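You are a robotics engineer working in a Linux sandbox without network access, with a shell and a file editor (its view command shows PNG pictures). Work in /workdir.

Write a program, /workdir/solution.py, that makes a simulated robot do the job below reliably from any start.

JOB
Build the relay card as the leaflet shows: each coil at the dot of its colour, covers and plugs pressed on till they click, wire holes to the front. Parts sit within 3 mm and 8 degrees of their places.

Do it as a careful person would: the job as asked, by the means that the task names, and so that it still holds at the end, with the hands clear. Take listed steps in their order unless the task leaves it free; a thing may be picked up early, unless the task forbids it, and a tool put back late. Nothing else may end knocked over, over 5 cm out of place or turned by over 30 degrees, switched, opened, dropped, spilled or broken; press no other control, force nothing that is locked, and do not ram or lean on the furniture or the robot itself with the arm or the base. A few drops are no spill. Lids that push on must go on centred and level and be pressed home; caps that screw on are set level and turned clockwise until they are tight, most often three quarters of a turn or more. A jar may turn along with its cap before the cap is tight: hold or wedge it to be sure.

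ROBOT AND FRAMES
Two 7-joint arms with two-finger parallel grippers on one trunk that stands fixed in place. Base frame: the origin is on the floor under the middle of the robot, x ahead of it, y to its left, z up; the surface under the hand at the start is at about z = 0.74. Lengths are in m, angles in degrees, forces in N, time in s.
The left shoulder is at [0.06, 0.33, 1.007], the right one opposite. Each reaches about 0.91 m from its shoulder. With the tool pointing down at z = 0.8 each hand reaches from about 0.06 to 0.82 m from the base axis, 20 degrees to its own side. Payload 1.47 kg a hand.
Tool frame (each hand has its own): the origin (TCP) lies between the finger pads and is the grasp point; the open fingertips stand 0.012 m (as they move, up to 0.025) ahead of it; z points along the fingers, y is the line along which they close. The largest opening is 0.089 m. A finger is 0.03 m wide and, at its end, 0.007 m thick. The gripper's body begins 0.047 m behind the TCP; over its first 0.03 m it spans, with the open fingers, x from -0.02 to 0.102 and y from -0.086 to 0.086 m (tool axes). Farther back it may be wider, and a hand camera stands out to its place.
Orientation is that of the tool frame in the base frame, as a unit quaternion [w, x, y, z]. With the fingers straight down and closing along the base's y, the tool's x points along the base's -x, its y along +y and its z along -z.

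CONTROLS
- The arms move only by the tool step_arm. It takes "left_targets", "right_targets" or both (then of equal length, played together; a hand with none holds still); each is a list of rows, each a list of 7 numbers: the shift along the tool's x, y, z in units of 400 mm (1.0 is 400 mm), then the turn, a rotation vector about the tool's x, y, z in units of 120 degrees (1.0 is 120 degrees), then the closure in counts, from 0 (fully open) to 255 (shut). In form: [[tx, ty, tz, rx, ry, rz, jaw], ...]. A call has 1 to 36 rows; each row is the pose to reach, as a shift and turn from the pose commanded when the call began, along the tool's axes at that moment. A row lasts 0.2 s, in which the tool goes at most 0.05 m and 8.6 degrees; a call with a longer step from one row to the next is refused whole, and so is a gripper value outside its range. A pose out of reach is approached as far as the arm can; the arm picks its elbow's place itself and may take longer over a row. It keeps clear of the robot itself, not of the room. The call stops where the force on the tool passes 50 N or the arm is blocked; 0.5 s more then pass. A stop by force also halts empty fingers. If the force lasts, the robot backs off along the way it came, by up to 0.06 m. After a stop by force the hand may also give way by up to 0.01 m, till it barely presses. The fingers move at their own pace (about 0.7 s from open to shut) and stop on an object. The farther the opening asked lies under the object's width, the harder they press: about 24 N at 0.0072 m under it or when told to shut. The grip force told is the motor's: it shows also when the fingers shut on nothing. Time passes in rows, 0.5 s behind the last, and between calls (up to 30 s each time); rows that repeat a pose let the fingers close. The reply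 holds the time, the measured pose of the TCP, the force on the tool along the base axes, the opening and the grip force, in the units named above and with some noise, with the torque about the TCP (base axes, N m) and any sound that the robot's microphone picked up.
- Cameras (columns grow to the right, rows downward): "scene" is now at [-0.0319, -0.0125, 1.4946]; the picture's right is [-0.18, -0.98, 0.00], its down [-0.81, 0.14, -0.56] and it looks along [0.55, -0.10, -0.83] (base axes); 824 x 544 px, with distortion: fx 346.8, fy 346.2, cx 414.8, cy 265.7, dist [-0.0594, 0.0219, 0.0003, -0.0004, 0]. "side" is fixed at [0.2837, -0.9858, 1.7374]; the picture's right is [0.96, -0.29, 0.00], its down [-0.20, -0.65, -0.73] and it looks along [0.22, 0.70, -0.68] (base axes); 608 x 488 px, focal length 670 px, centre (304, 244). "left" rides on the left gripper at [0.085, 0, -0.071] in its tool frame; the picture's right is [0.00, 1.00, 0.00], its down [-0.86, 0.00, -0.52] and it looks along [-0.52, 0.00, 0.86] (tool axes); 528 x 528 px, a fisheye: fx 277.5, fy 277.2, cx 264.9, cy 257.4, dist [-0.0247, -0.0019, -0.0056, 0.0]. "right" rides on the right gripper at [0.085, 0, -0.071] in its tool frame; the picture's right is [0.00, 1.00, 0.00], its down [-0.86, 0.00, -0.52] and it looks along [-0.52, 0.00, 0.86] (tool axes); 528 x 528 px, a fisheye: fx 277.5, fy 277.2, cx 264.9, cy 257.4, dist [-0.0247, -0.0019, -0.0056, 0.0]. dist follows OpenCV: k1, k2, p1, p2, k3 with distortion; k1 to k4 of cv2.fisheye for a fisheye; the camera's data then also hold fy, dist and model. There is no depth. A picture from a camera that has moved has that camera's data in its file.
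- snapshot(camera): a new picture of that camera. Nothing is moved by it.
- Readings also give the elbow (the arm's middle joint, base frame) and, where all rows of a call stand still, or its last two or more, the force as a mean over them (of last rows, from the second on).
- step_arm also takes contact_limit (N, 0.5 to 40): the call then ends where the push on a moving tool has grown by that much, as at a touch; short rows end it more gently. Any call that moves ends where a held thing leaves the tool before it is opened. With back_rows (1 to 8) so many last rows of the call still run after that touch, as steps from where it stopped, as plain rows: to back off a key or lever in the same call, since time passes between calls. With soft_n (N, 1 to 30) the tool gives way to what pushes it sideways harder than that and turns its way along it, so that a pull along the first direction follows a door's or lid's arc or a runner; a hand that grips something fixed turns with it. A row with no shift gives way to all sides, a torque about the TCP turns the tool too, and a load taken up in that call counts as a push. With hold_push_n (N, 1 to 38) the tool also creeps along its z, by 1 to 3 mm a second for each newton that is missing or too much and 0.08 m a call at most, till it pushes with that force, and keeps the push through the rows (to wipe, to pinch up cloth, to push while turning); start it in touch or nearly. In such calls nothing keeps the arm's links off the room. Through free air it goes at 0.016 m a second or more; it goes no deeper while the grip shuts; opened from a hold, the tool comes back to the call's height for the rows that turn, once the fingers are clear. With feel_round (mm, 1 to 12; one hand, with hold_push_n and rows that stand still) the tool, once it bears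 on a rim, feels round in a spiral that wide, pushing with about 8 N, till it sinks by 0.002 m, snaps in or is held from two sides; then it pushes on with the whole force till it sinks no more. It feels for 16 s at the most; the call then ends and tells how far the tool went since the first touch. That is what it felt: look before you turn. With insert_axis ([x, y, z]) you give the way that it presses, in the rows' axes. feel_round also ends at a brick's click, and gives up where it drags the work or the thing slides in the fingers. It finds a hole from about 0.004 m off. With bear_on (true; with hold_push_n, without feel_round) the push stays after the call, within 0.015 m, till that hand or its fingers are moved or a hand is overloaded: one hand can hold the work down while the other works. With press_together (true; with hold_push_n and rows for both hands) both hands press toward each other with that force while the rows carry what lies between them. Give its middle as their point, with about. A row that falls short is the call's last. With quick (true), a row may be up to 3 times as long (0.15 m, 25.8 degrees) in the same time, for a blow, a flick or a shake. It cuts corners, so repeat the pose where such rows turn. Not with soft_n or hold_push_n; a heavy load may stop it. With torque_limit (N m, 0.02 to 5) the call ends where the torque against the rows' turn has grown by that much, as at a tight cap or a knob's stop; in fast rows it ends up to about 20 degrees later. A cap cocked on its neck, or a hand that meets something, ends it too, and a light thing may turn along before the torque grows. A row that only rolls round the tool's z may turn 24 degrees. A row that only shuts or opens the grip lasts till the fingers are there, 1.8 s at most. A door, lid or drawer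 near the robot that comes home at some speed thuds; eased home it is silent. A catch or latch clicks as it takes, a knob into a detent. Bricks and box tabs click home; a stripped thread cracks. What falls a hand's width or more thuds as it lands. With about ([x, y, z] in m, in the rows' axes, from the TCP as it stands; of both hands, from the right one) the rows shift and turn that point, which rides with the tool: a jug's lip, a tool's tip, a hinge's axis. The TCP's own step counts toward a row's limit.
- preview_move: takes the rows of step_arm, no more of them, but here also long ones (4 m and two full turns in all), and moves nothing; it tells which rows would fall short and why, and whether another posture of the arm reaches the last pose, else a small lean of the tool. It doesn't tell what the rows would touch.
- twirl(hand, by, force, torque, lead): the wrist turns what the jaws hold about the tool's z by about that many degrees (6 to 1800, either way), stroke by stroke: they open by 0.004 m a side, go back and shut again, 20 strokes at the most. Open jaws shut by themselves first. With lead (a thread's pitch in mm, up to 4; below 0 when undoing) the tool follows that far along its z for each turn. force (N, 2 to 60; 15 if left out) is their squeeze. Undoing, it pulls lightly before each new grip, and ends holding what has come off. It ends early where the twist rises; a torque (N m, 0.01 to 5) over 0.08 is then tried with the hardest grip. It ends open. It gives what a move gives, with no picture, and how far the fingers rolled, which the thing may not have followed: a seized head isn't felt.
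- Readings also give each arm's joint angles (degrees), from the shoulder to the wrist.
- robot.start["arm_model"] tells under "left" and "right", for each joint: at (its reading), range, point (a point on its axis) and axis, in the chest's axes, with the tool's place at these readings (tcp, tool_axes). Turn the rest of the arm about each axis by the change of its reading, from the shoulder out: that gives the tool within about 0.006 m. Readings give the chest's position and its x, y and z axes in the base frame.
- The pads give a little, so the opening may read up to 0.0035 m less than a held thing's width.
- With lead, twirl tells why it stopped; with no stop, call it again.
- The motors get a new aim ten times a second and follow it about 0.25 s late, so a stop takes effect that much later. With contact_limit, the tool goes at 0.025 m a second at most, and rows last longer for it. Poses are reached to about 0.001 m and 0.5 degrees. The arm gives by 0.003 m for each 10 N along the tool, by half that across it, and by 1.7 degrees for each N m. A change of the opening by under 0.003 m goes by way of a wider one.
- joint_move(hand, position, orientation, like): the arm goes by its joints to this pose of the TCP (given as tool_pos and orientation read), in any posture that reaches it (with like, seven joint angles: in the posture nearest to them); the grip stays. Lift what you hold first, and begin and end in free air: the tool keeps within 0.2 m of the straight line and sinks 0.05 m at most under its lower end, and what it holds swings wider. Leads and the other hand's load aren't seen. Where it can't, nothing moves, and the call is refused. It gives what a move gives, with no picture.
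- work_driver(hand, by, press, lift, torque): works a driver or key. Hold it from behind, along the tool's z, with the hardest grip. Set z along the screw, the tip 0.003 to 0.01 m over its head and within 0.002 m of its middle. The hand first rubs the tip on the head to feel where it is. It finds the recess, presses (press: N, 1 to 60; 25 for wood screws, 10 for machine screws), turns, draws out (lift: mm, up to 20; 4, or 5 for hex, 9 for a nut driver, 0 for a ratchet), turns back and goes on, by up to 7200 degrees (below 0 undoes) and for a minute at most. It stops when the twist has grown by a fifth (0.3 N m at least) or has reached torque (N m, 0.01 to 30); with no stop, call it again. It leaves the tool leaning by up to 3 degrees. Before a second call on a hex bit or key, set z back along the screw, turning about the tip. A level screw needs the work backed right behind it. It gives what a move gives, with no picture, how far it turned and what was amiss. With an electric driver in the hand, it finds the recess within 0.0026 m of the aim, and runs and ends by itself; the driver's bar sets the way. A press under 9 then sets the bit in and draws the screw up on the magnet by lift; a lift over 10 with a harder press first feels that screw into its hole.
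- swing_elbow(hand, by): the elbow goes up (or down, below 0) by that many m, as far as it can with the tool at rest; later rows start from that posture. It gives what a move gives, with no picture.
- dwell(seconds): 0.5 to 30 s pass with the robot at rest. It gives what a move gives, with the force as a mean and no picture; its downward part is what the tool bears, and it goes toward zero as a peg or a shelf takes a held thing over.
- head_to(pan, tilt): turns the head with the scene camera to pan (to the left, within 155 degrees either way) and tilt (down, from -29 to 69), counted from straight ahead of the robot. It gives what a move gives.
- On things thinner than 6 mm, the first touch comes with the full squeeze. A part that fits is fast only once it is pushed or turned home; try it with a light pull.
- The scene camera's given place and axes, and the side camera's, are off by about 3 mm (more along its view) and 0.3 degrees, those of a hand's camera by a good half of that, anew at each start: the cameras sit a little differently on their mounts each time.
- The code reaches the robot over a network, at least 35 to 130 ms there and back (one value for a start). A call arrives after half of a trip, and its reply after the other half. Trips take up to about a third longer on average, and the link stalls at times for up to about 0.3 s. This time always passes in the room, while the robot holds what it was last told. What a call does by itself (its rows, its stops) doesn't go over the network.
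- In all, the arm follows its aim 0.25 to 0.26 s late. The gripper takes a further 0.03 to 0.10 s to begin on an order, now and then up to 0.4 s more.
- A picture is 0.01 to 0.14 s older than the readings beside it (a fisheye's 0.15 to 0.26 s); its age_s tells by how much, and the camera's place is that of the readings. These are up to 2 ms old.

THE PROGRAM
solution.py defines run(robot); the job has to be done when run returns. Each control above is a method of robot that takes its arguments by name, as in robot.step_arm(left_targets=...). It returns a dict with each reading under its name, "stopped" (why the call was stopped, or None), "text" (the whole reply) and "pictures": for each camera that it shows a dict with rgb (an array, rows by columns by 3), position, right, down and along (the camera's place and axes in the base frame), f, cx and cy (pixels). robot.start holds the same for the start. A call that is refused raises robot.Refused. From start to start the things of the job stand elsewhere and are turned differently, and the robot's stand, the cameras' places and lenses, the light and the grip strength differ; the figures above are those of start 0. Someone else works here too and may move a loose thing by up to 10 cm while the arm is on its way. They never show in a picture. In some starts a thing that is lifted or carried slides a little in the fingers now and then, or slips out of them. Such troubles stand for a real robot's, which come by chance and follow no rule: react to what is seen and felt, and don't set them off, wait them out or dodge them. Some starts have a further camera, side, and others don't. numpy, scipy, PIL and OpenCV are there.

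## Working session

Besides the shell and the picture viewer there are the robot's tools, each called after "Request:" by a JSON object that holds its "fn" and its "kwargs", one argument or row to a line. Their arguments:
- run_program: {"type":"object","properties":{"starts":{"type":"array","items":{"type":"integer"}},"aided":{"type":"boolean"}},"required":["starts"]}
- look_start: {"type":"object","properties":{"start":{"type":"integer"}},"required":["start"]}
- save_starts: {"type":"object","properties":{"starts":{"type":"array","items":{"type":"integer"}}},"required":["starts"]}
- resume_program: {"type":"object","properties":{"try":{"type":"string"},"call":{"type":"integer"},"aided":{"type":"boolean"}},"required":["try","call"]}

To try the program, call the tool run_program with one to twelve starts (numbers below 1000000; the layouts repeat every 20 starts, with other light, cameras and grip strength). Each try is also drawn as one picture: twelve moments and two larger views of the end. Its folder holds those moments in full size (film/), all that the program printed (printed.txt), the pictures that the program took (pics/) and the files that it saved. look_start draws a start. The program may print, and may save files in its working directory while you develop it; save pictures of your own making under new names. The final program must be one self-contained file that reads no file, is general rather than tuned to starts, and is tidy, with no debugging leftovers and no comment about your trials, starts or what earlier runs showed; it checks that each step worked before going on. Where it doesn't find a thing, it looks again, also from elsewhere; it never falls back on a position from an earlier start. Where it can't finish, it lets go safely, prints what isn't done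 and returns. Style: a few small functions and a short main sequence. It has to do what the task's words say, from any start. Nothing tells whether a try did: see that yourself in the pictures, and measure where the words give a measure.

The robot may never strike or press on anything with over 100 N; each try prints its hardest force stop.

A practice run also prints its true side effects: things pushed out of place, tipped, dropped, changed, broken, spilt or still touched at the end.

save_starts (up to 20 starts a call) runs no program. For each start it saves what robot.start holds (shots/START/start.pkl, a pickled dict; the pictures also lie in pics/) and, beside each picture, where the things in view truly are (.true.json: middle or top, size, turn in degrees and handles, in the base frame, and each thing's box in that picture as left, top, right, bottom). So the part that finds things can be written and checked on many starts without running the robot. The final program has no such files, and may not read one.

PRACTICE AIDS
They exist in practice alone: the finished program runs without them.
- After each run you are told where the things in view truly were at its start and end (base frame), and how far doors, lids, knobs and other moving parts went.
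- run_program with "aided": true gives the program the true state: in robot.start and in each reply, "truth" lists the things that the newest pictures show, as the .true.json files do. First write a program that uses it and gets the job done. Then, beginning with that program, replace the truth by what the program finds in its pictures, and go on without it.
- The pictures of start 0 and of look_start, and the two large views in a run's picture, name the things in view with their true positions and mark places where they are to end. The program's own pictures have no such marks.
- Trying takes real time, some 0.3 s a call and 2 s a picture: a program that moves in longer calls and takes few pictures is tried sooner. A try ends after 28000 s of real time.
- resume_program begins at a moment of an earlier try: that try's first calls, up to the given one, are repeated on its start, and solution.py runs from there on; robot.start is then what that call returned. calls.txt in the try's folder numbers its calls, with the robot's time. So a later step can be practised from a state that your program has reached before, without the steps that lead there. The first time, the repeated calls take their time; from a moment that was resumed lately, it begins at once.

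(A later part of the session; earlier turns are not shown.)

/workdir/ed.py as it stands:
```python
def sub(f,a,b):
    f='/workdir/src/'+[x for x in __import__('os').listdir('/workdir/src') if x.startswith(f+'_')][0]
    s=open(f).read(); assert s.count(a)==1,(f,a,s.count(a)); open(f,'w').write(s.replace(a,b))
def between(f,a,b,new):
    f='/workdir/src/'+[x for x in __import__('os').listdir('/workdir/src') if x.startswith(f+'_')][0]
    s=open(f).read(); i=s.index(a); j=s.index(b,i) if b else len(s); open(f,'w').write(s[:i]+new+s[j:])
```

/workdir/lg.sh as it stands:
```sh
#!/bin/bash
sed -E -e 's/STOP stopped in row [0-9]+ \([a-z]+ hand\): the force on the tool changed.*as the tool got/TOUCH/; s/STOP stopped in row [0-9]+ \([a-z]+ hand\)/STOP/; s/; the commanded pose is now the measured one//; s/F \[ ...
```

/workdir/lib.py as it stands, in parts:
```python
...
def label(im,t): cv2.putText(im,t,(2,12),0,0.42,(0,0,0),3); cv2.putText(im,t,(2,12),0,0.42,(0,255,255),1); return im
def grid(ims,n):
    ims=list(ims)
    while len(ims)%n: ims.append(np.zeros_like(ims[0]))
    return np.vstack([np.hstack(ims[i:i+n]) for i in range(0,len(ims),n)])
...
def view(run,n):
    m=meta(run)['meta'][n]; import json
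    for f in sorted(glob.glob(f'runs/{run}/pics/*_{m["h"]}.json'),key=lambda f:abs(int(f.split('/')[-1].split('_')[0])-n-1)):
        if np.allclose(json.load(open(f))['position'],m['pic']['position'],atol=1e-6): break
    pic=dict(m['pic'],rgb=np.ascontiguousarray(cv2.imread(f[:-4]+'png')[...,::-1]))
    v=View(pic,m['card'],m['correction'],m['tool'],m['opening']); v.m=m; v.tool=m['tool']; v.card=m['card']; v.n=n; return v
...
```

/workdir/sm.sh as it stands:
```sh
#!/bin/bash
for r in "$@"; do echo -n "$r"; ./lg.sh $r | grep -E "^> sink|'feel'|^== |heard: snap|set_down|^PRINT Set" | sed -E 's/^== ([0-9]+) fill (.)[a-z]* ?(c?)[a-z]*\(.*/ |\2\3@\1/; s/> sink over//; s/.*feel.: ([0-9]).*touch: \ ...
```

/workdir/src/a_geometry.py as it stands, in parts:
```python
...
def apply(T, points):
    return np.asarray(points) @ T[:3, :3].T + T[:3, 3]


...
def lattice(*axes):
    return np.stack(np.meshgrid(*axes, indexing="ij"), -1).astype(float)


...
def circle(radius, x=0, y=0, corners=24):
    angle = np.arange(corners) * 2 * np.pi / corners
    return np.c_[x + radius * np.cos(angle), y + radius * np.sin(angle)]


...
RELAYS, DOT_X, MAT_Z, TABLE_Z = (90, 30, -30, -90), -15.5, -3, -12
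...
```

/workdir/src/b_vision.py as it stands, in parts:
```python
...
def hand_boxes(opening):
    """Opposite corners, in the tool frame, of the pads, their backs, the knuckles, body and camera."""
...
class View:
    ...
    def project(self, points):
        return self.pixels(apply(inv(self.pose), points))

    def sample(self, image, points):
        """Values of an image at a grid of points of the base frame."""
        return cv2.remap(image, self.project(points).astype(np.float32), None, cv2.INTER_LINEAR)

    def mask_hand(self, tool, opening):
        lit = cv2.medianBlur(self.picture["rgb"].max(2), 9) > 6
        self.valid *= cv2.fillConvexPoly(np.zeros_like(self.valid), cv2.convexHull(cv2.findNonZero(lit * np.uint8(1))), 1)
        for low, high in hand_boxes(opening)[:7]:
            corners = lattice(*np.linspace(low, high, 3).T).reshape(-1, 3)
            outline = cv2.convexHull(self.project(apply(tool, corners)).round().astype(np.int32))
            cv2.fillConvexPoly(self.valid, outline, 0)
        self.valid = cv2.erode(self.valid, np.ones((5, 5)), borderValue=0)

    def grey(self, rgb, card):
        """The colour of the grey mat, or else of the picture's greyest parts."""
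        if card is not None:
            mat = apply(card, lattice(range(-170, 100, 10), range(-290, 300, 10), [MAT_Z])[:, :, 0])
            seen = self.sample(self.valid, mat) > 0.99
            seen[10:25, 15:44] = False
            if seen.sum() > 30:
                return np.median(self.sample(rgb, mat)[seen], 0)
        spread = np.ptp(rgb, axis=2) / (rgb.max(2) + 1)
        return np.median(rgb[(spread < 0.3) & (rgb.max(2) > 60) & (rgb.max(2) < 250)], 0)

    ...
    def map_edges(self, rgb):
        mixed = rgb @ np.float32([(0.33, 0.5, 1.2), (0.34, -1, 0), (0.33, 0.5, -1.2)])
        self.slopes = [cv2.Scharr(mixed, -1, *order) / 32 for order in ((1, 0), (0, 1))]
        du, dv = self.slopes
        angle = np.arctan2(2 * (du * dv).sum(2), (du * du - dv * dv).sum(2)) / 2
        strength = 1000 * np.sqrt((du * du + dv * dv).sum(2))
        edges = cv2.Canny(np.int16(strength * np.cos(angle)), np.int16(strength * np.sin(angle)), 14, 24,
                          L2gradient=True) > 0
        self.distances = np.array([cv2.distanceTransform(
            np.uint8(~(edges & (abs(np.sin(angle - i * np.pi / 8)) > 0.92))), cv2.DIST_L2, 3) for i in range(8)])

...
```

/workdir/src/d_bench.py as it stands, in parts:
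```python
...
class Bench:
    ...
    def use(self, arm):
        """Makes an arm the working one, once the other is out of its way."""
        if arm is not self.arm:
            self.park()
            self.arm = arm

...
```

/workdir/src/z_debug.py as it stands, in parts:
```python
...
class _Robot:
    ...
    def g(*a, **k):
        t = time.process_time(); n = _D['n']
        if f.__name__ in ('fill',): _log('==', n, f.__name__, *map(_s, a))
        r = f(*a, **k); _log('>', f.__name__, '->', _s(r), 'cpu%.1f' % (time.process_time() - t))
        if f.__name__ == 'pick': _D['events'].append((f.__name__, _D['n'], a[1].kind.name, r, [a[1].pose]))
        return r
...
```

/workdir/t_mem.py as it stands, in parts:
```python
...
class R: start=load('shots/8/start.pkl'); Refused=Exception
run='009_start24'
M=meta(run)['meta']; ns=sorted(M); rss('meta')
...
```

View /workdir/v/cov1.png

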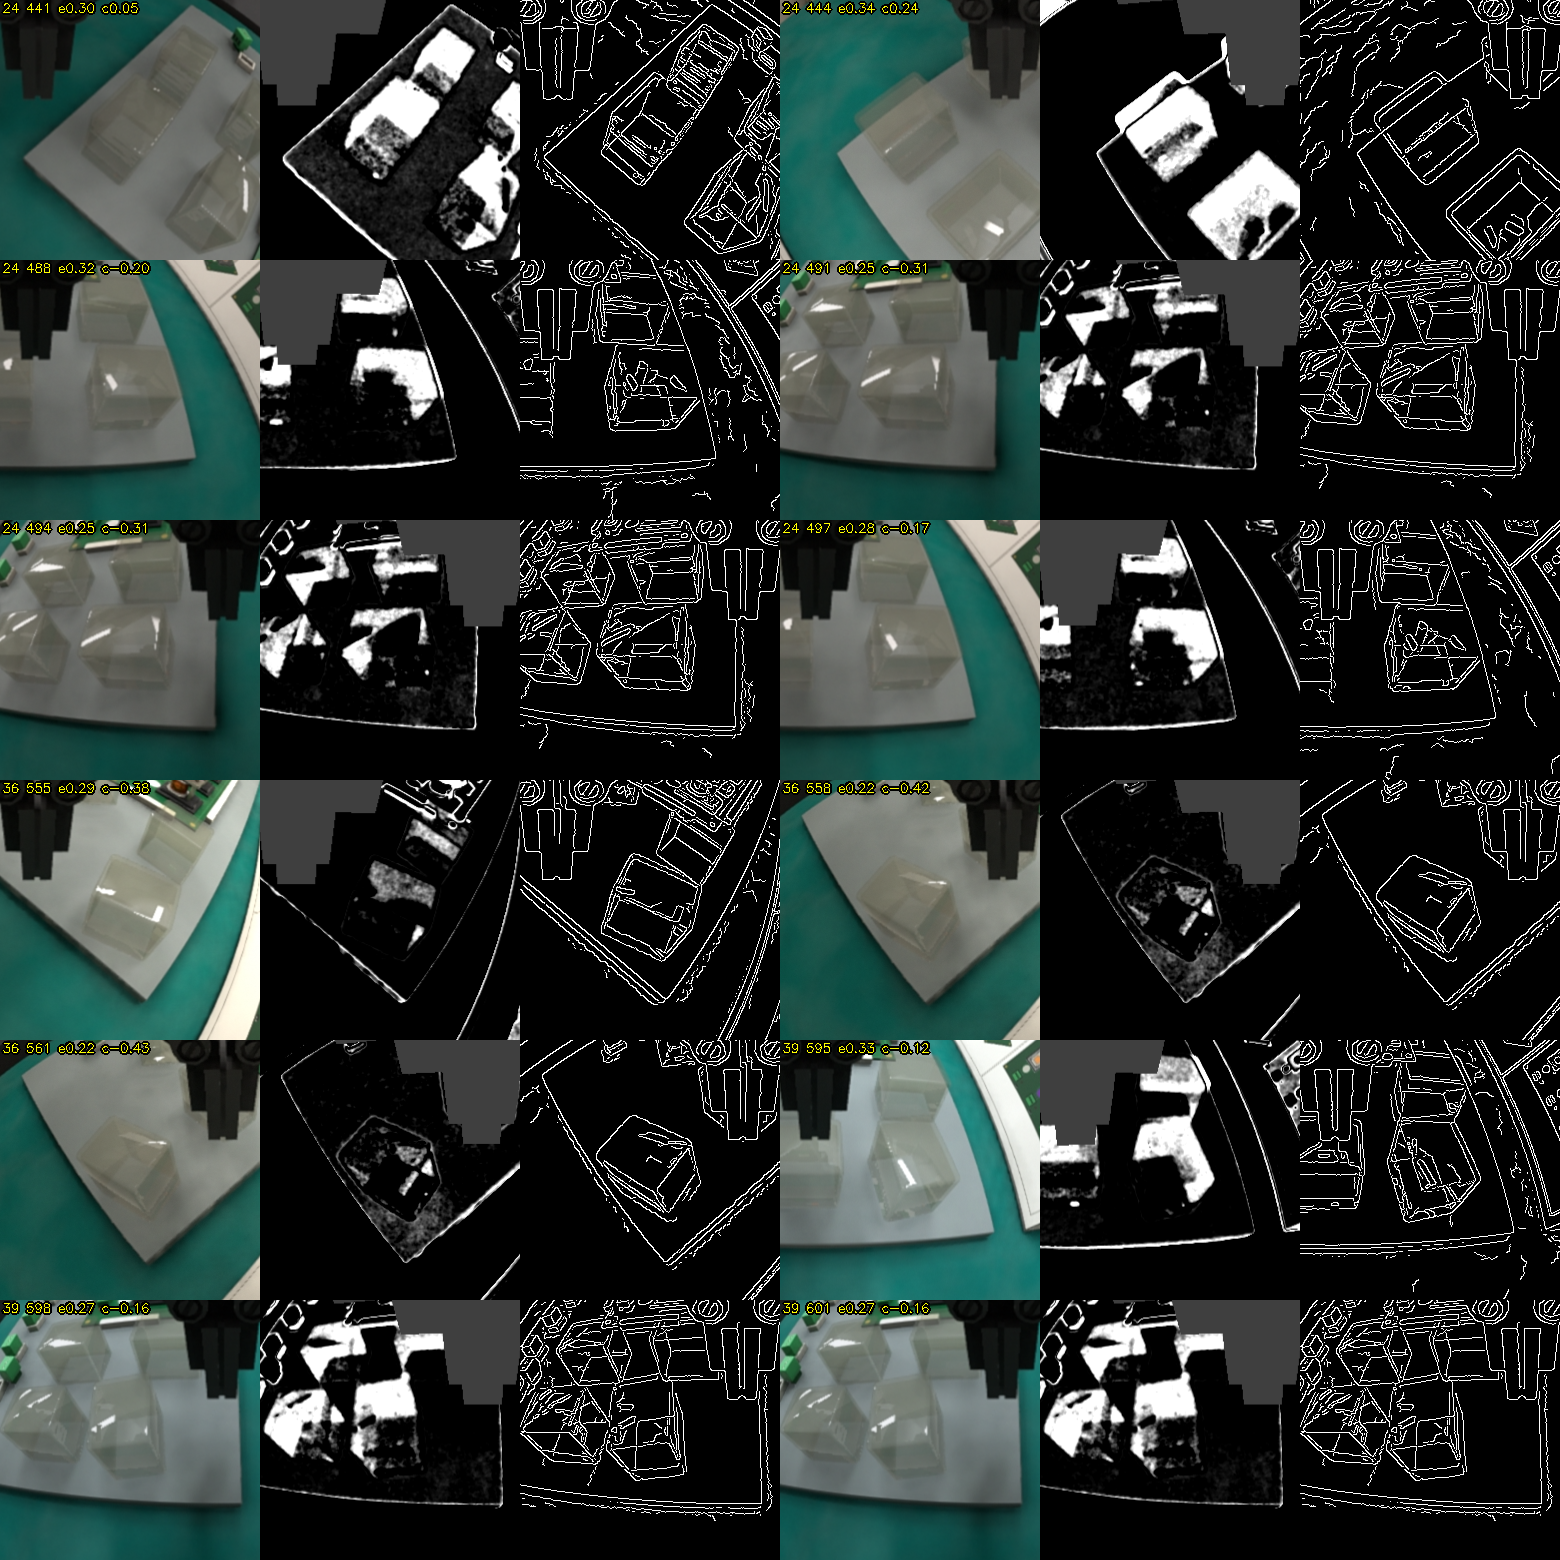

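```bash
cd /workdir && cat > t_cov.py <<'E'
from lib import *
import matplotlib; matplotlib.use('Agg'); import matplotlib.pyplot as plt
fig,ax=plt.subplots(3,4,figsize=(16,11)); ax=iter(ax.ravel())
for run,ns in [('009_start24',[441,488,491,450,748,458]),('009_start36',[555,558,561]),('009_start39',[595,598,485])]:
    for n in ns:
        v=view(run,n); rgb=v.picture['rgb'].astype(np.float32)
        mat = apply(v.card, lattice(range(-170, 100, 10), range(-290, 300, 10), [MAT_Z])[:, :, 0])
        seen = v.sample(v.valid, mat) > 0.99; seen[10:25, 15:44] = False
        c=np.log(v.sample(cv2.blur(rgb,(3,3)),mat)[seen]+1); g=np.log(v.grey(rgb,v.card)+1); a=next(ax)
        a.scatter(c[:,0]-c[:,1]-g[0]+g[1],c[:,2]-c[:,1]-g[2]+g[1],c=c[:,1]-g[1],s=8,vmin=-.5,vmax=.5,cmap='jet'); a.set_xlim(-.2,.2); a.set_ylim(-.25,.25); a.grid(); a.set_title(f'{run[-2:]} {n} n={len(c)}')
plt.tight_layout(); plt.savefig('v/cov2.png',dpi=75)
E
python t_cov.py
```

```text
Traceback (most recent call last):
  File "/workdir/t_cov.py", line 2, in <module>
    import matplotlib; matplotlib.use('Agg'); import matplotlib.pyplot as plt
    ^^^^^^^^^^^^^^^^^
ModuleNotFoundError: No module named 'matplotlib'
```

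View /workdir/v/cov2.png

```text
The path /workdir/v/cov2.png does not exist. Please provide a valid path.
```

```bash
cd /workdir && cat > t_cov.py <<'E'
from lib import *
ims=[]
for run,ns in [('009_start24',[441,488,491,450,748,458]),('009_start36',[555,558,561]),('009_start39',[595,598,485])]:
    for n in ns:
        v=view(run,n); rgb=v.picture['rgb'].astype(np.float32)
        mat = apply(v.card, lattice(range(-170, 100, 10), range(-290, 300, 10), [MAT_Z])[:, :, 0])
        seen = v.sample(v.valid, mat) > 0.99; seen[10:25, 15:44] = False
        c=np.log(v.sample(cv2.blur(rgb,(3,3)),mat)[seen]+1); g=np.log(v.grey(rgb,v.card)+1); im=np.full((260,260,3),255,np.uint8)
        for k in range(30,260,50): im[k]=im[:,k]=200 if k!=130 else 100
        for q in c-g:
            col=cv2.applyColorMap(np.uint8([[np.clip(128+256*q[1],0,255)]]),cv2.COLORMAP_JET)[0,0]
            cv2.circle(im,(int(130+500*(q[0]-q[1])),int(130-500*(q[2]-q[1]))),1,col.tolist(),-1)
        p=v.picture['rgb'][...,::-1].copy()
        for u in v.project(mat[seen]): cv2.circle(p,(int(u[0]),int(u[1])),1,(0,0,255),-1)
        ims+=[np.ascontiguousarray(cv2.resize(p,(260,260),interpolation=cv2.INTER_AREA)[::-1,::-1]),label(im,f'{run[-2:]} {n} n={len(c)}')]
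cv2.imwrite('v/cov2.png',grid(ims,6))
E
python t_cov.py
```

```text
(no output)
```

View /workdir/v/cov2.png

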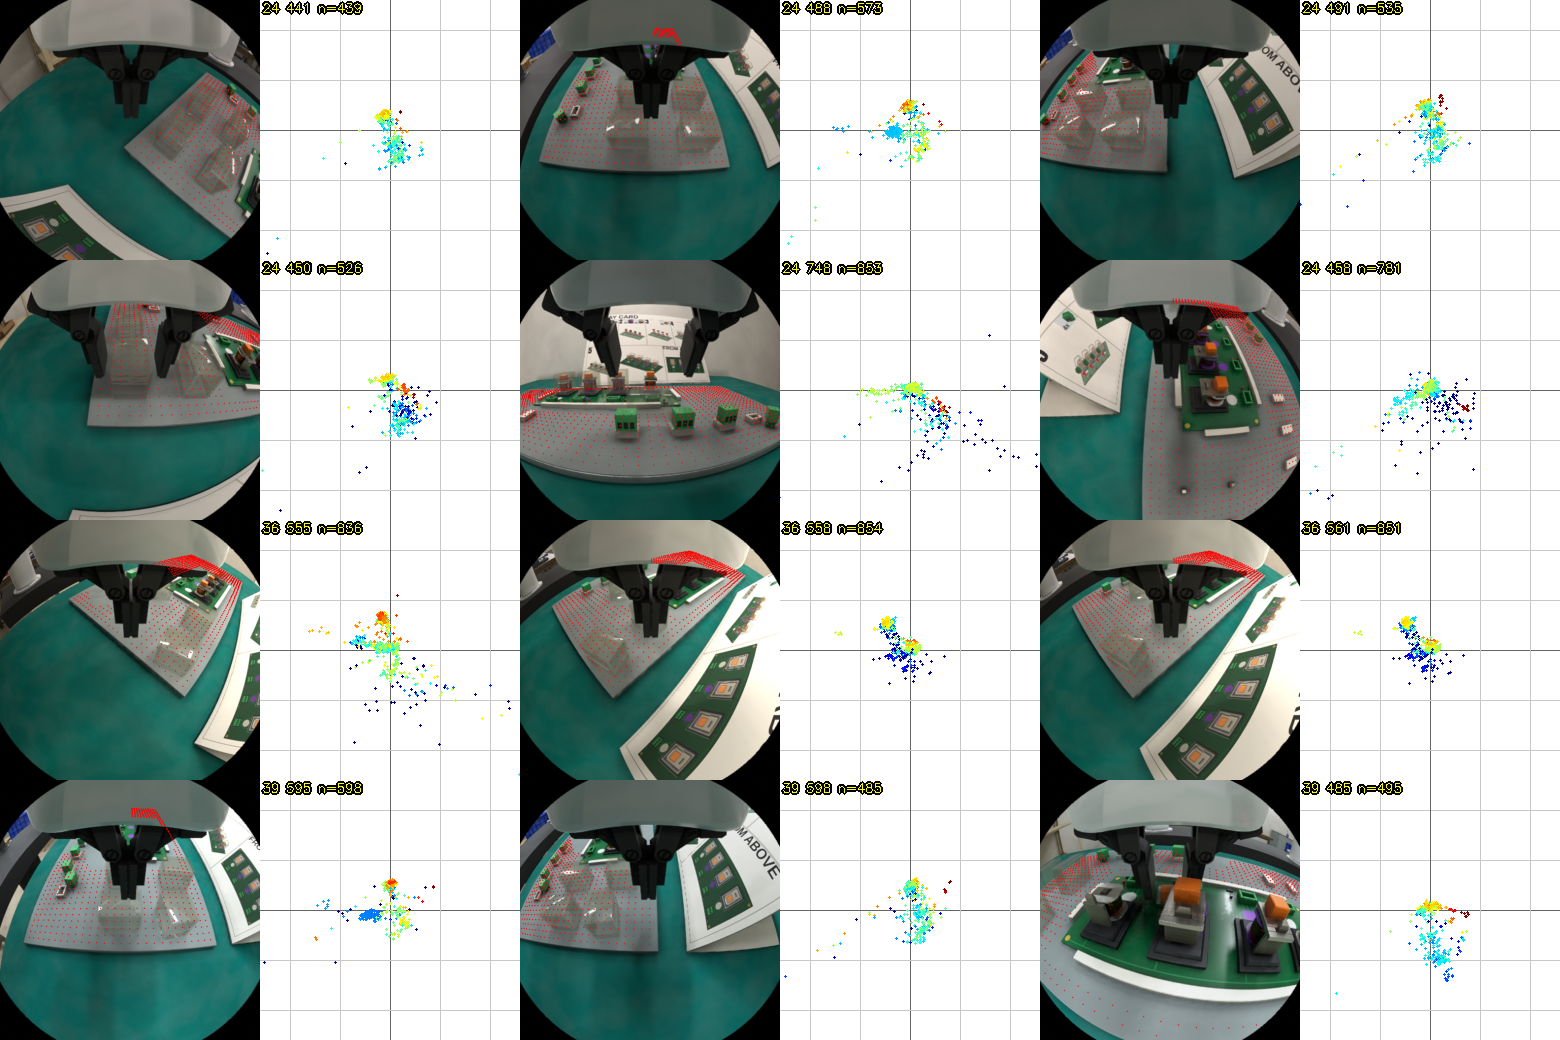

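```bash
cd /workdir && cp -r src src_v2 && python - <<'E'
from ed import *
sub('b','hand_boxes(opening)[:7]','hand_boxes(opening)[:-2]')
sub('b','''        """The colour of the grey mat, or else of the picture's greyest parts."""''','''        """The commonest bluish tint where the mat lies, or else the colour of the picture's greyest parts."""''')
sub('b','''                return np.median(self.sample(rgb, mat)[seen], 0)
''','''                samples = self.sample(cv2.blur(rgb, (3, 3)), mat)[seen] + 1
                tints = np.log(samples[:, 2] / samples[:, 1])
                alike = abs(tints - tints[tints >= np.percentile(tints, 40), None]) < 0.012
                return np.median(samples[alike[alike.sum(1).argmax()]], 0) - 1
''')
sub('b','''for i in range(8)])''','''for i in range(8)],
            np.float16)''')
E
sed -i 's/p=v.picture\[.rgb.\]\[...,::-1\].copy()/p=v.picture["rgb"][...,::-1].copy(); p[v.valid==0,0]=200/' t_cov.py; python t_cov.py
```

```text
(no output)
```

View /workdir/v/cov2.png

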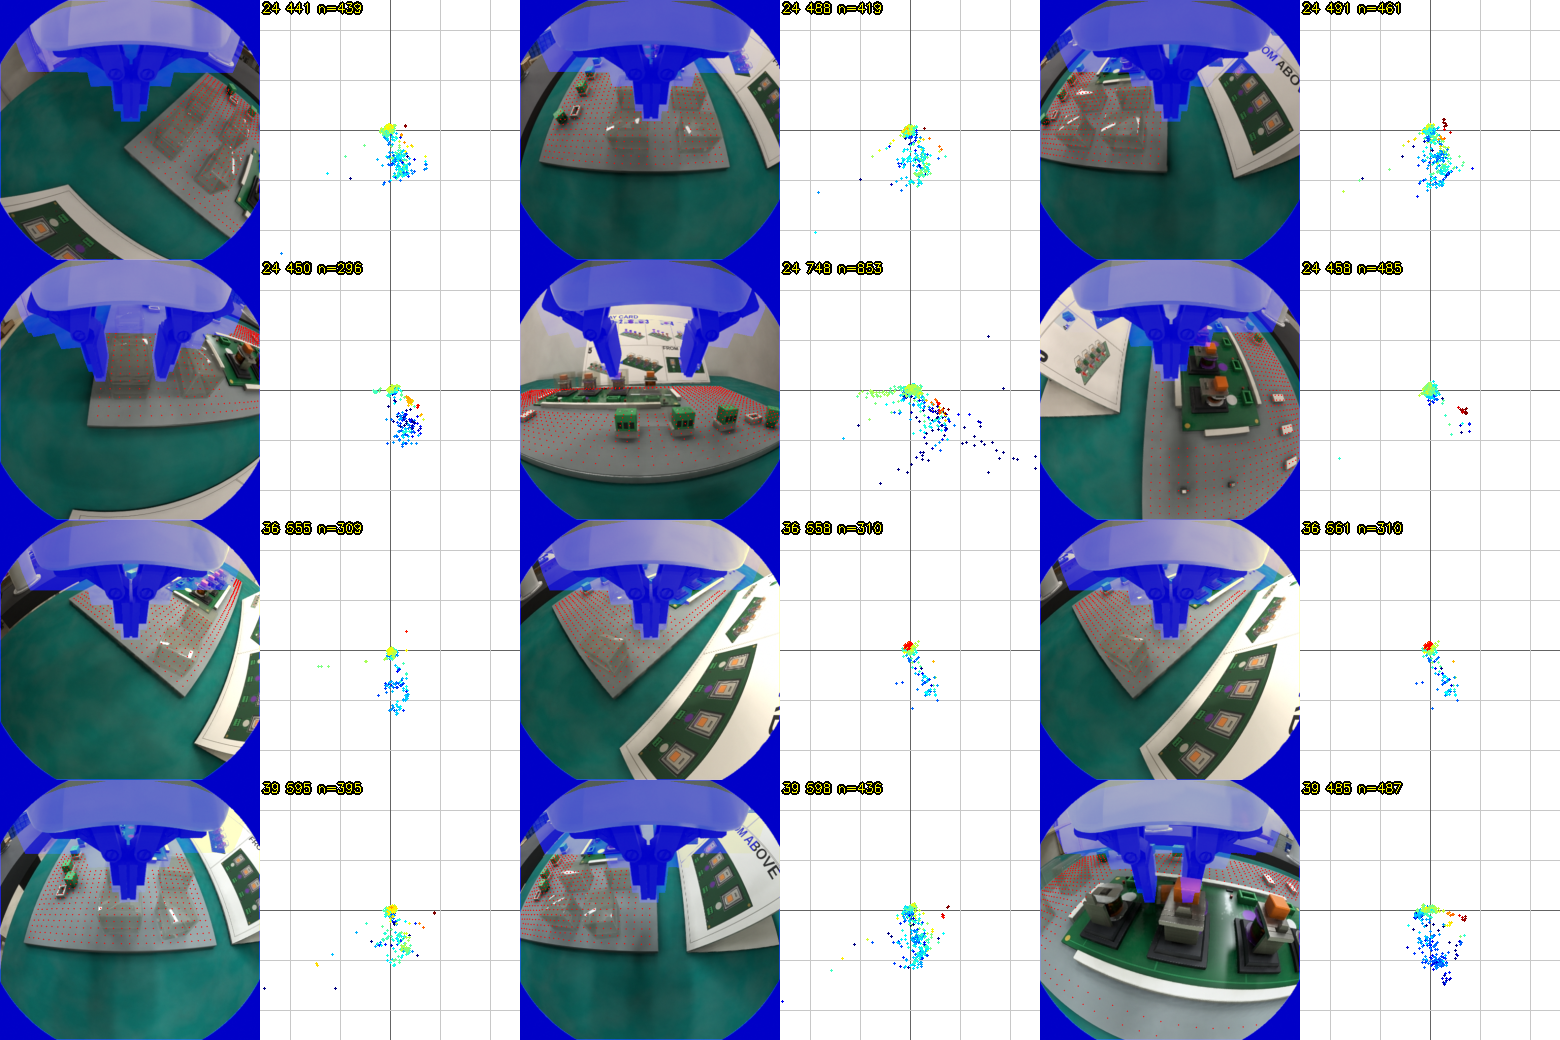

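```bash
cd /workdir && grep -l "left the tool" runs/*/log.txt; grep -c "> pick" runs/00[5-9]*/log.txt | tr '\n' ' '; echo; grep -h "PRINT Setback" runs/00[79]*/log.txt | cut -c1-110 | sort | uniq -c | sort -rn; grep -H "thud" runs/*/log.txt | cut -c1-150 | head -20
```

```text
runs/005_start0/log.txt
runs/005_start15/log.txt
runs/007_start8/log.txt
runs/009_start39/log.txt
runs/005_start0/log.txt:16 runs/005_start11/log.txt:16 runs/005_start15/log.txt:17 runs/007_start0/log.txt:18 runs/007_start1/log.txt:18 runs/007_start8/log.txt:23 runs/009_start23/log.txt:0 runs/009_start24/log.txt:24 runs/009_start27/log.txt:0 runs/009_start29/log.txt:3 runs/009_start32/log.txt:10 runs/009_start33/log.txt:2 runs/009_start36/log.txt:18 runs/009_start38/log.txt:0 runs/009_start39/log.txt:12 
     14 PRINT Setback: no purple coil is in sight.
     13 PRINT Setback: there is no room to grip the purple coil.
      9 PRINT Setback: there is no room to grip the armature.
      8 PRINT Setback: the cover is no longer where it was.
      7 PRINT Setback: a place is out of the camera's reach.
      7 PRINT Setback: STRESS drop armature.
      6 PRINT Setback: there is no room to grip the cover.
      5 PRINT Setback: a move was refused: it found no way there; nothing moved.
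      5 PRINT Setback: STRESS drop purple coil.
      3 PRINT Setback: there is no room to grip a plug.
      3 PRINT Setback: the white coil is no longer where it was.
      3 PRINT Setback: the plug is no longer where it was.
      2 PRINT Setback: the left arm fell short.
      2 PRINT Setback: the armature is no longer where it was.
      2 PRINT Setback: stopped (right hand): the held thing left the tool; the commanded pose is now the measured one.
      2 PRINT Setback: stopped (left hand): the held thing left the tool; the commanded pose is now the measured one.
      2 PRINT Setback: STRESS drop cover.
      1 PRINT Setback: there is no free way.
      1 PRINT Setback: no cover is in sight.
      1 PRINT Setback: no armature is in sight.
      1 PRINT Setback: STRESS drop white coil.
      1 PRINT Setback: STRESS drop plug.
runs/005_start15/log.txt:  581 1164s l j (-129.9 -6.2 94.8|90.1 -14.9 -0.0) F [-0.1 -0.1 -0.2] w0.1 g23 J[52, 17, 2, 115, -11, 61, -30] d2 STOP stoppe
runs/009_start39/log.txt:  532 1218s r j (-72.9 -79.1 127.2|-64.0 -9.1 -0.4) F [ 0.1  0.9 -0.4] w0.0 g17 J[22, -1, 0, 134, -12, 48, -86] d72 STOP stop
```

```bash
cd /workdir && ./sm.sh 007_start0 007_start1 007_start8 009_start24 009_start36 009_start39 009_start32 | cut -c1-1500
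```

```text
007_start0 |wc@70 !!the white coil is no longer where it was. |wc@125 18.1 F3[-0.001,0.4,-0.3] |pc@157 -0.6 |pc@180 17.2 F3[0.7,0.4,-0.5] |wc@204 -0.6 |a@239 -0.4 |a@269 !!the left arm fell short. |a@315 0.2 |a@341 0.1 |a@364 7.8 F3[0.3,0.001,0.1] |c@391 * -0.1 |c@414 * 0.2 |c@437 2.2 F3[0.0,-0.3,-0.8]* |c@467 4.1 F3[2.3,0.7,-3.8]* |p@491 3.4 F3[-0.3,0.5,-5.6]* |p@515 6.2 F3[-2.4,-0.8,-5.6]* |p@539 5.2 F3[-0.2,0.2,-0.003] * 0.2 |p@565 !!the plug is no longer where it was. |p@600 !!there is no free way. |p@629 -1.2 DOWN -0.9 DOWN 4.8 F3[0.0,0.9,-5.8]*
real 2489.2320618629456 cpu 607.074935719
007_start1 |wc@70 !!the white coil is no longer where it was. |wc@101 19.7 F3[-0.2,-0.2,-0.0184] |pc@137 0.3 |pc@166 -0.1 |wc@195 17.8 F3[0.3,1.2,-0.4] |a@237 -0.0 |a@262 1.0 |a@292 0.5 |a@322 8.7 F3[-0.001,0.7,0.1] |c@353 * 0.2 |c@378 * 0.1 |c@401 * 0.0 |c@424 * -0.1 |p@447 5.3 F3[-0.2,-0.3,-4.1] * -0.3 |p@473 5.0 F3[-0.7,-1.7,-6.1]* |p@497 4.2 F3[-0.2,0.0,-5.3]* |p@521 -1.2 DOWN -0.2 DOWN 4.7 F3[-0.1,0.7,-5.5]*
real 2127.1029858589172 cpu 512.988664981
007_start8 |wc@70 -0.7 |pc@93 -0.8 |pc@116 !!no purple coil is in sight. |pc@135 19.6 F3[-3.2,0.7,-0.0202] |wc@159 !!the white coil is no longer where it was. |wc@200 -0.4 |a@223 !!stopped (left hand): the held thing left the tool. |a@269 -0.8 |a@293 -0.5 |a@317 -0.2 |a@347 1.6 |c@371 4.1 F3[-0.003,0.1,-3.8]* |c@397 * 0.3 |c@426 2.4 F3[-0.4,-0.2,-0.7]* |c@456 * 0.1 |p@479 4.4 F3[-0.7,-0.6,-5.7]* |p@503 4.7 F3[-0.7,0.2,-4.9]* |p@527 4.4 F3[-0.001,-2.3,-5.1]* |p@551 !!stopped (right hand): the held thing left the tool. |p@591 21.3 !!a move was refused: it found no way there; nothing moved. |p@656 21.9 !!a move was refused: it found no way there; nothing moved. |p@701 !!the plug is no longer where it was. |p@739 21.7 !!a move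 was refused: it found no way there; nothing moved. |p@804 21.5 !!a move was refused: it found no way there; nothing moved. |p@849 !!the plug is no longer where it was. |p@900 20.2 !!a move was refused: it found no way there; nothing moved. |p@945 -2.0 F3[3.5,1.5,-0.1] -2.5 F6[0.002,6.2,0.0] -4.2 DOWN !!there is no room to grip a plug. |p@985 !!there is no room to grip a plug. |p@986 !!there is no room to grip a plug.
real 4322.419155359268 cpu 1398.56970157
009_start24 |wc@70 1.4 |pc@93 !!STRESS drop purple coil. |pc@134 -0.8 |pc@163 17.4 F3[0.4,0.3,-0.7] |wc@193 19.7 F3[0.001,0.3,-0.0204] |a@217 0.4 |a@243 !!STRESS drop armature. |a@293 1.3 |a@317 !!STRESS drop armature. |a@365 6.8 F3[1.7,0.2,0.1] |a@390 -1.3 DOWN -0.6 |c@436 !!the cover is no longer where it was. |c@485 !!the cover is no longer where it was. |c@528 !!the cover is no longer where it was. |c@571 * 0.2 |c@606 !!STRESS drop cover. |c@688 3.7 F3[0.1,-0.2,-0.8]* |c@714 * -0.7 |c@737 !!the cover is no longer where it was. |c@791 -2.0 DOWN * -0.4 |p@842 7.2 F3[-2.6,-0.8,-7.4]* |p@868 !!STRESS drop plug. |p@909 4.4 F3[-2.3,-1.3,-4.9]* |p@933 5.8 F3[-0.2,-1.2,-0.006]* |p@957 -1.6 DOWN 4.5 F3[-0.3,0.9,-5.8]*
real 4759.539622068405 cpu 689.689331266
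009_start36 |wc@70 18.2 F3[0.6,0.9,-0.8] |pc@100 -0.3 |pc@129 !!STRESS drop purple coil. |pc@170 7.0 |wc@199 19.1 F3[-0.001,0.3,0.0] |a@225 0.5 |a@249 !!STRESS drop armature. |a@292 0.5 |a@321 !!STRESS drop armature. |a@390 -0.0 |a@425 1.5 |c@462 * 0.5 |c@499 !!STRESS drop cover. |c@552 !!the cover is no longer where it was. |c@595 !!the cover is no longer where it was. |c@639 * 5.4 |c@668 * 0.4 |c@704 3.8 DOWN 38.6 F3[0.1,-3.4,0.0] 38.4 F6[1.6,6.3,0.0] 0.1 DOWN 37.9 F3[3.4,0.002,0.0] 38.0 F6[-6.3,0.0,-0.1] 83.6 !!the left arm fell short. |c@830 !!no cover is in sight. |c@855 !!there is no room to grip the cover. |c@862 !!there is no room to grip the cover. |c@863 !!there is no room to grip the cover. |c@864 !!there is no room to grip the cover. |c@865 !!there is no room to grip the cover. |c@866 !!there is no room to grip the cover.
real 4222.478265047073 cpu 597.80092538
009_start39 |wc@67 0.3 |pc@90 -0.3 |pc@119 5.2 |wc@148 !!STRESS drop white coil. |wc@197 18.3 F3[-1.1,0.4,-0.5] !!a place is out of the camera's reach. !!a place is out of the camera's reach. !!a place is out of the camera's reach. |a@227 0.2 |a@252 !!stopped (left hand): the held thing left the tool. |a@320 5.7 F3[-1.7,0.2,0.2] |a@353 0.4 !!a place is out of the camera's reach. !!a place is out of the camera's reach. !!a place is out of the camera's reach. !!a place is out of the camera's reach. |a@404 !!STRESS drop armature. |a@472 !!the armature is no longer where it was. |a@515 !!stopped (right hand): the held thing left the tool. |a@561 9.1 F3[-0.5,-0.001,-0.7] |c@592 !!the cover is no longer where it was. |c@635 !!the cover is no longer where it was.
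real 3446.4303588867188 cpu 591.21291353
009_start32 |wc@70 0.2 |pc@99 !!STRESS drop purple coil. |pc@174 -0.8 |pc@205 -0.3 |wc@234 -0.0 |a@257 !!STRESS drop armature. |a@330 0.4 |a@361 !!the armature is no longer where it was. |a@429 1.0 |a@460 -0.0 |a@498 !!no armature is in sight. |a@549 !!STRESS drop armature. |a@627 !!there is no room to grip the armature. |a@658 !!there is no room to grip the armature. |a@671 !!there is no room to grip the armature. |a@672 !!there is no room to grip the armature. |a@673 !!there is no room to grip the armature. |a@674 !!there is no room to grip the armature. |a@675 !!there is no room to grip the armature. |a@676 !!there is no room to grip the armature. |a@677 !!there is no room to grip the armature.
real 3665.1617016792297 cpu 658.302840678
```

```bash
cd /workdir && for r in 005_start0 005_start15 007_start8 009_start39; do echo == $r; ./lg.sh $r | grep -B5 "STOP.*left the tool" | cut -c1-190; done
```

```text
== 005_start0
 523 770s r s (-38.6 90.7 46.8|90.0 2.1 0) w15.2 g24 {'cont': 4} TOUCH
 524 snap right
 525 788s r s (-39.6 90.0 38.2|90.6 1.3 -0.6) F [-0.9 0.5 7.6] w14.6 g24 {'hold': 8, 'feel': 3} STOP: it sank and bears again, or is held from two sides the right tool went since the first t
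 526 790s r s (-39.4 90.8 37.1|90.6 1.3 -0.6) F [-3.5 -2.8 8.8] w14.6 g24 {'hold': 10} 
 527 792s r s (-39.2 91.1 36.9|90.4 1.5 -0.6) F [-7.9 -6.4 18.9] w14.6 g24 {'hold': 20} 
 528 794s r s (-39.4 92.2 31.7|90.3 1.0 -0.8) F [-9.2 -6.1 22.8] w16.1 g24 {'hold': 30} STOP: the held thing left the tool
== 005_start15
 577 1157s l s (-201.7 257.3 23.0|124.3 -2.2 -22.5) w24.2 g0 {'cont': 6} 
 578 1159s l s (-201.7 257.4 23.0|124.3 -2.2 -22.5) w13.0 g28 
 579 1160s l s (-201.6 257.7 35.3|124.3 -2.2 -22.5) w13.0 g28 {'cont': 15} 
> pick armature(-185.7 254.6 -5.3|33.3 -23.3 -12.2)1.07 G[5.8 (0 3.8 32.3|90.0 -15.0 0) w12.2 o24] [v567 v570] -> armature(-12.6 -0.1 -30.3|-90.0 -0.1 -15.0)1.03 cpu0.2
 580 1161s l s (-201.9 255.9 94.2|124.2 -2.2 -22.4) w13.0 g28 
 581 1164s l j (-129.9 -6.2 94.8|90.1 -14.9 0) w0.1 g23 J[52, 17, 2, 115, -11, 61, -30] d2 STOP stopped (left hand): the held thing left the tool heard: thud
== 007_start8
> shows [v236] armature (7.7 295.9 -3.0|147.1 0 0) 1.06 0.41 True
 237 473s l s (8.1 296.1 25.4|146.9 -0.1 -0.1) w14.0 g22 
 238 475s l s (8.5 295.9 45.7|146.9 -0.1 -0.1) w14.0 g22 {'cont': 12} 
> pick -> (0.1 0 -28.4|0.0 0.1 0) cpu0.5
 239 476s l s (7.8 295.6 85.0|146.9 -0.1 -0.1) w14.0 g21 
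 240 478s l j (23.3 175.2 88.7|60.7 -0.2 0.1) F [-1.3 -1.7 0. ] w0.0 g18 J[32, 13, 2, 123, -1, 44, -85] d53 STOP stopped (left hand): the held thing left the tool
--
> shows [v564] plug (-114.4 -103.0 4.6|-0.5 90.0 0) 0.96 0.45 True
 565 1060s r s (-97.9 -102.9 26.6|-0.2 0 0) w18.0 g22 
 566 1062s r s (-98.8 -103.0 47.5|-0.2 0 0) w18.0 g22 {'cont': 12} 
> pick -> (-16.6 0 -22.1|0 90.0 0) cpu0.5
 567 1063s r s (-98.9 -102.7 81.9|-0.2 0.1 0) F [-0.3 0.1 -1.6] w18.0 g22 
 568 1068s r j (-124.7 -1.6 81.7|118.0 0.1 -0.1) w0.0 g18 J[40, -14, -1, 156, 0, 38, 102] d30 STOP stopped (right hand): the held thing left the tool
== 009_start39
> shows [v267] armature (-57.2 267.8 -2.4|-30.6 0 0) 1.05 0.42 True
 268 586s l s (-56.5 267.7 27.6|149.5 -0.1 0) w13.8 g21 
 269 588s l s (-56.9 268.1 47.2|149.5 -0.1 0) w13.8 g21 {'cont': 12} 
> pick -> (0.6 0 -30.0|180.0 -0.1 0) cpu0.4
 270 589s l s (-55.9 268.3 87.3|149.5 -0.2 0.1) w13.8 g21 
 271 592s l j (-14.8 96.4 87.4|174.5 37.7 0) F [-1. -1.8 0.4] w0.0 g18 J[62, 22, -25, 122, -63, 13, 95] d7 STOP stopped (left hand): the held thing left the tool
--
 528 1210s r s (-17.7 -49.4 33.0|-166.9 -15.0 0) w14.0 g20 
 529 1212s r s (-17.6 -48.0 52.3|-166.9 -15.0 0) w14.0 g21 {'cont': 12} 
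> pick -> (-6.8 0 -32.1|0.0 15.0 0) cpu0.4
 530 1213s r s (-17.6 -48.8 93.3|-166.9 -15.0 0) w14.0 g21 
 531 1215s r j (-209.9 -80.1 147.6|-159.7 -0.1 0.1) w14.0 g21 J[25, -29, 1, 156, 0, 54, 5] d1 
 532 1218s r j (-72.9 -79.1 127.2|-64.0 -9.1 -0.4) w0.0 g17 J[22, -1, 0, 134, -12, 48, -86] d72 STOP stopped (right hand): the held thing left the tool heard: thud
```

```bash
cd /workdir && for r in 32 33 29 36; do echo == $r; ./lg.sh 009_start$r | grep -E "^> update|^PRINT|^> plan" | tail -$([ $r = 29 ] && echo 45 || echo 19) | uniq | head -12| cut -c1-260; done
```

```text
== 32
> update [v514 v517 v520 v523 v526 v529] [armature(-78.0 307.3 -5.6|175.9 -0.7 30.6)0.77] n 16 cpu18.9
> update [v534 v537 v540 v543 v546 v549] [cover(50.9 -260.3 -2.9|179.3 0 0)1.16 cover(-29.1 -260.5 -3.4|179.4 0 0.0)0.94 plug(-130.0 -60.2 -3.4|0.6 0 0.0)0.94 plug(-129.8 -110.1 -2.9|3.0 0 0)0.89 plug(-129.3 -160.4 -3.1|1.4 0 0)0.88 cover(-13.0 -179.8 -3.1|26.
> plan_move -> [armature(-78.0 307.3 -5.6|175.9 -0.7 30.6)0.77 left G[1.3 (0 0 30.5|0.0 0 0) w13.8 o26] (14.3 -90.0 28.5|0 0 0.0) True] cpu0.5
> update [v554 v557] [armature(-78.3 307.4 -6.3|176.1 1.0 25.7)1.01] n 16 cpu4.5
> plan_move -> [armature(-78.3 307.4 -6.3|176.1 1.0 25.7)1.01 left G[1.3 (0 0 30.5|0.0 0 0) w13.8 o26] (14.3 -90.0 28.5|0 0 0.0) True] cpu0.3
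PRINT Setback: STRESS drop armature.
> update [v592 v595 v598 v601 v604 v607] [] n 15 cpu14.3
> update [v612 v615 v618 v621 v624 v627] [cover(-13.8 -180.1 -2.8|-151.4 0 0)1.10 cover(51.5 -260.5 -3.1|-0.7 0 0)0.98 plug(-129.7 -110.0 -3.1|0.4 0 0.0)0.91 plug(-129.7 -159.9 -2.8|0.8 0 0)0.90 plug(-129.8 -60.2 -3.4|1.0 0 0.0)0.89 plug(-129.4 -210.1 -3.6|1.1
PRINT Setback: there is no room to grip the armature.
> update [v643 v646 v649 v652 v655 v658] [cover(50.9 -260.4 -2.9|179.2 0 0)1.21 cover(-29.5 -260.6 -3.0|-0.5 0 0)1.13 cover(-13.5 -180.6 -2.9|-152.6 0 0)0.99 plug(-130.0 -110.1 -3.7|2.7 0 0)0.98 plug(-129.4 -210.1 -3.0|1.5 0 0)0.90 plug(-129.5 -160.4 -3.1|2.2 
PRINT Setback: there is no room to grip the armature.
PRINT ['armature', 'cover', 'cover', 'cover', 'cover', 'plug', 'plug', 'plug', 'plug']
== 33
> plan_move -> [purple coil(0.5 199.2 -3.8|1.8 0 0)1.08 left G[7.0 (10.0 0 33.2|0.0 0 0) w26.0 o32] (14.0 30.0 8.0|180.0 0 0.0) True] cpu1.1
> update [v97 v100] [white coil(-14.5 239.6 -3.0|75.3 0 0)1.13 purple coil(0.5 199.6 -3.4|1.1 0 0.0)1.08] n 16 cpu2.3
> plan_move -> [purple coil(0.5 199.6 -3.4|1.1 0 0.0)1.08 left G[4.0 (10.0 0 33.2|0.0 0 0) w26.0 o38] (14.0 30.0 8.0|180.0 0 0.0) True] cpu1.3
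PRINT Setback: STRESS drop purple coil.
> update [v121 v124 v127 v130 v133 v136] [white coil(-14.1 240.0 -3.0|75.7 0 0)1.07 armature(93.3 320.0 -12.1|-167.0 0 0)1.06 armature(-175.4 6.3 -3.8|36.1 0 0)1.06 armature(-93.0 49.6 -3.5|-72.8 0 0.0)1.03 purple coil(55.9 255.2 -3.2|-179.8 0 0.0)1.00 armatur
PRINT Setback: there is no room to grip the purple coil.
PRINT ['purple coil', 'purple coil', 'white coil', 'armature', 'armature', 'armature', 'armature', 'cover', 'cover', 'cover', 'cover', 'plug', 'plug', 'plug', 'plug']
== 29
> plan_move -> [purple coil(54.3 255.7 -3.7|-179.1 0 0.0)1.15 left G[0.0 (0 0 33.2|0.0 0 0) w26.0 o38] (14.0 30.0 8.0|0.0 0 0.0) True] cpu0.1
> plan_move -> [purple coil(-0.9 200.4 -3.8|1.2 0 0)0.86 left G[0.0 (0 0 33.2|0.0 0 0) w26.0 o38] (14.0 -30.0 8.0|0.0 0 0.0) True] cpu0.2
> update [v120 v123] [purple coil(-0.7 200.2 -2.9|-179.0 0 0.0)1.14 armature(-54.7 197.3 -2.6|-125.5 0 0)1.08 white coil(-20.7 255.7 -2.5|62.6 0 0)1.05] n 16 cpu2.5
> plan_move -> [purple coil(-0.7 200.2 -2.9|1.0 0 0)1.14 left G[0.0 (0 0 33.2|0.0 0 0) w26.0 o38] (14.0 -30.0 8.0|0.0 0 0.0) True] cpu0.1
PRINT Setback: STRESS drop purple coil.
> update [v149 v152 v155 v158 v161 v164] [white coil(-20.7 256.4 -3.2|-118.4 0 0)1.21 armature(-54.9 197.9 -3.3|-124.4 0 0)1.11 armature(-129.6 340.3 -11.1|-24.6 0 0.0)1.07 armature(-191.9 -10.7 -7.6|125.3 -1.2 -24.4)1.03 armature(-135.3 257.3 1.5|37.4 -13.5 -
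> update [v169 v172 v175 v178 v181 v184] [cover(50.4 -270.1 -3.1|69.6 0 0)1.18 cover(-29.6 -190.1 -3.1|-0.1 0 0)1.06 cover(-29.7 -260.3 -3.7|-0.3 0 0)1.05 cover(50.4 -190.0 -3.1|-179.8 0 0)0.94 armature(-192.2 -10.7 -7.9|125.2 -1.9 -21.9)0.93 plug(-129.7 -160.
PRINT Setback: no purple coil is in sight.
> update [v194 v197 v200 v203 v206 v209] [cover(-29.5 -190.0 -3.1|-179.3 0 0.0)1.16 cover(50.6 -270.5 -3.5|-110.6 0 0)1.14 cover(-29.6 -259.9 -3.1|-180.0 0 0.0)1.06 cover(50.4 -189.8 -2.4|-0.3 0 0.0)1.02 plug(-130.0 -60.1 -3.2|0.3 0 0)0.94 plug(-146.1 -200.5 4
> update [v214 v217 v220 v223 v226 v229] [white coil(-20.7 256.2 -3.1|63.0 0 0.0)1.27 armature(-129.4 340.3 -11.2|-24.7 0 0.0)1.05 armature(-54.7 197.7 -3.1|-124.8 0 0)1.04 armature(-135.3 257.2 1.3|36.5 -14.6 -9.0)1.00 armature(-191.5 -10.8 -6.4|125.4 -1.5 -2
PRINT Setback: no purple coil is in sight.
> update [v239 v242 v245 v248 v251 v254] [white coil(-20.8 256.2 -2.6|-117.7 0 0.0)1.12 armature(-54.7 197.8 -2.9|-125.0 0 0.0)1.08 armature(-129.4 340.1 -10.9|-24.9 0 0.0)1.04 armature(-191.8 -10.2 -7.3|126.4 -0.6 -24.7)1.01 armature(-135.2 257.3 1.7|36.7 -14
== 36
> plan_move -> [cover(-59.8 -184.7 20.9|48.3 90.0 0)0.90 right G[1.5 (-17.1 0 37.9|0.0 -45.0 0) w34.5 o46] (-135.0 10.0 -3.0|0 0 0.0) False] cpu0.1
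> plan_move -> [cover(-135.0 10.0 -3.0|0 0 0.0)1.00 left G[0.0 (0 0 45.0|0.0 0 0) w34.5 o46] (19.0 -90.0 4.0|0 0 0.0) True] cpu0.0
> update [v733 v736] [cover(-130.1 9.7 -2.2|-180.0 0 0.0)1.30] n 16 cpu1.2
> plan_move -> [cover(-130.1 9.7 -2.2|0.0 0 0)1.30 left G[0.0 (0 0 45.0|0.0 0 0) w34.5 o46] (19.0 -90.0 4.0|0 0 0.0) True] cpu0.0
> plan_move -> [cover(-135.0 10.0 -3.0|0 0 0.0)1.00 left G[0.0 (0 0 45.0|0.0 0 0) w34.5 o46] (19.0 -90.0 4.0|0 0 0.0) True] cpu0.0
> update [v764 v767] [cover(-135.4 9.7 -2.2|-0.3 0 0)1.38] n 16 cpu1.4
> plan_move -> [cover(-135.3 9.7 -2.2|179.7 0 0)1.39 left G[0.0 (0 0 45.0|0.0 0 0) w34.5 o46] (19.0 -90.0 4.0|0 0 0.0) True] cpu0.0
PRINT Setback: the left arm fell short.
> update [v795 v798 v801 v804 v807 v810] [] n 15 cpu14.1
> update [v815 v818 v821 v824 v827 v830] [plug(-116.6 -41.4 -3.7|32.4 0 0)0.94 plug(-129.1 -160.4 -3.0|0.7 0 0)0.91 plug(-129.2 -109.9 -2.5|2.6 0 0)0.90 plug(-129.0 -210.3 -3.0|0.3 0 0)0.89] n 15 cpu44.2
PRINT Setback: no cover is in sight.
> update [v840 v843 v846 v849 v852 v855] [plug(-116.8 -41.4 -3.4|31.1 0 0.0)0.94 cover(95.8 -67.9 31.9|0.2 -48.1 -178.9)0.98 plug(-129.3 -210.2 -3.0|1.8 0 0.0)0.89 plug(-129.7 -110.4 -3.3|-0.3 0 0)0.89 plug(-129.8 -160.3 -3.0|0.8 0 0)0.88] n 16 cpu58.7
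```

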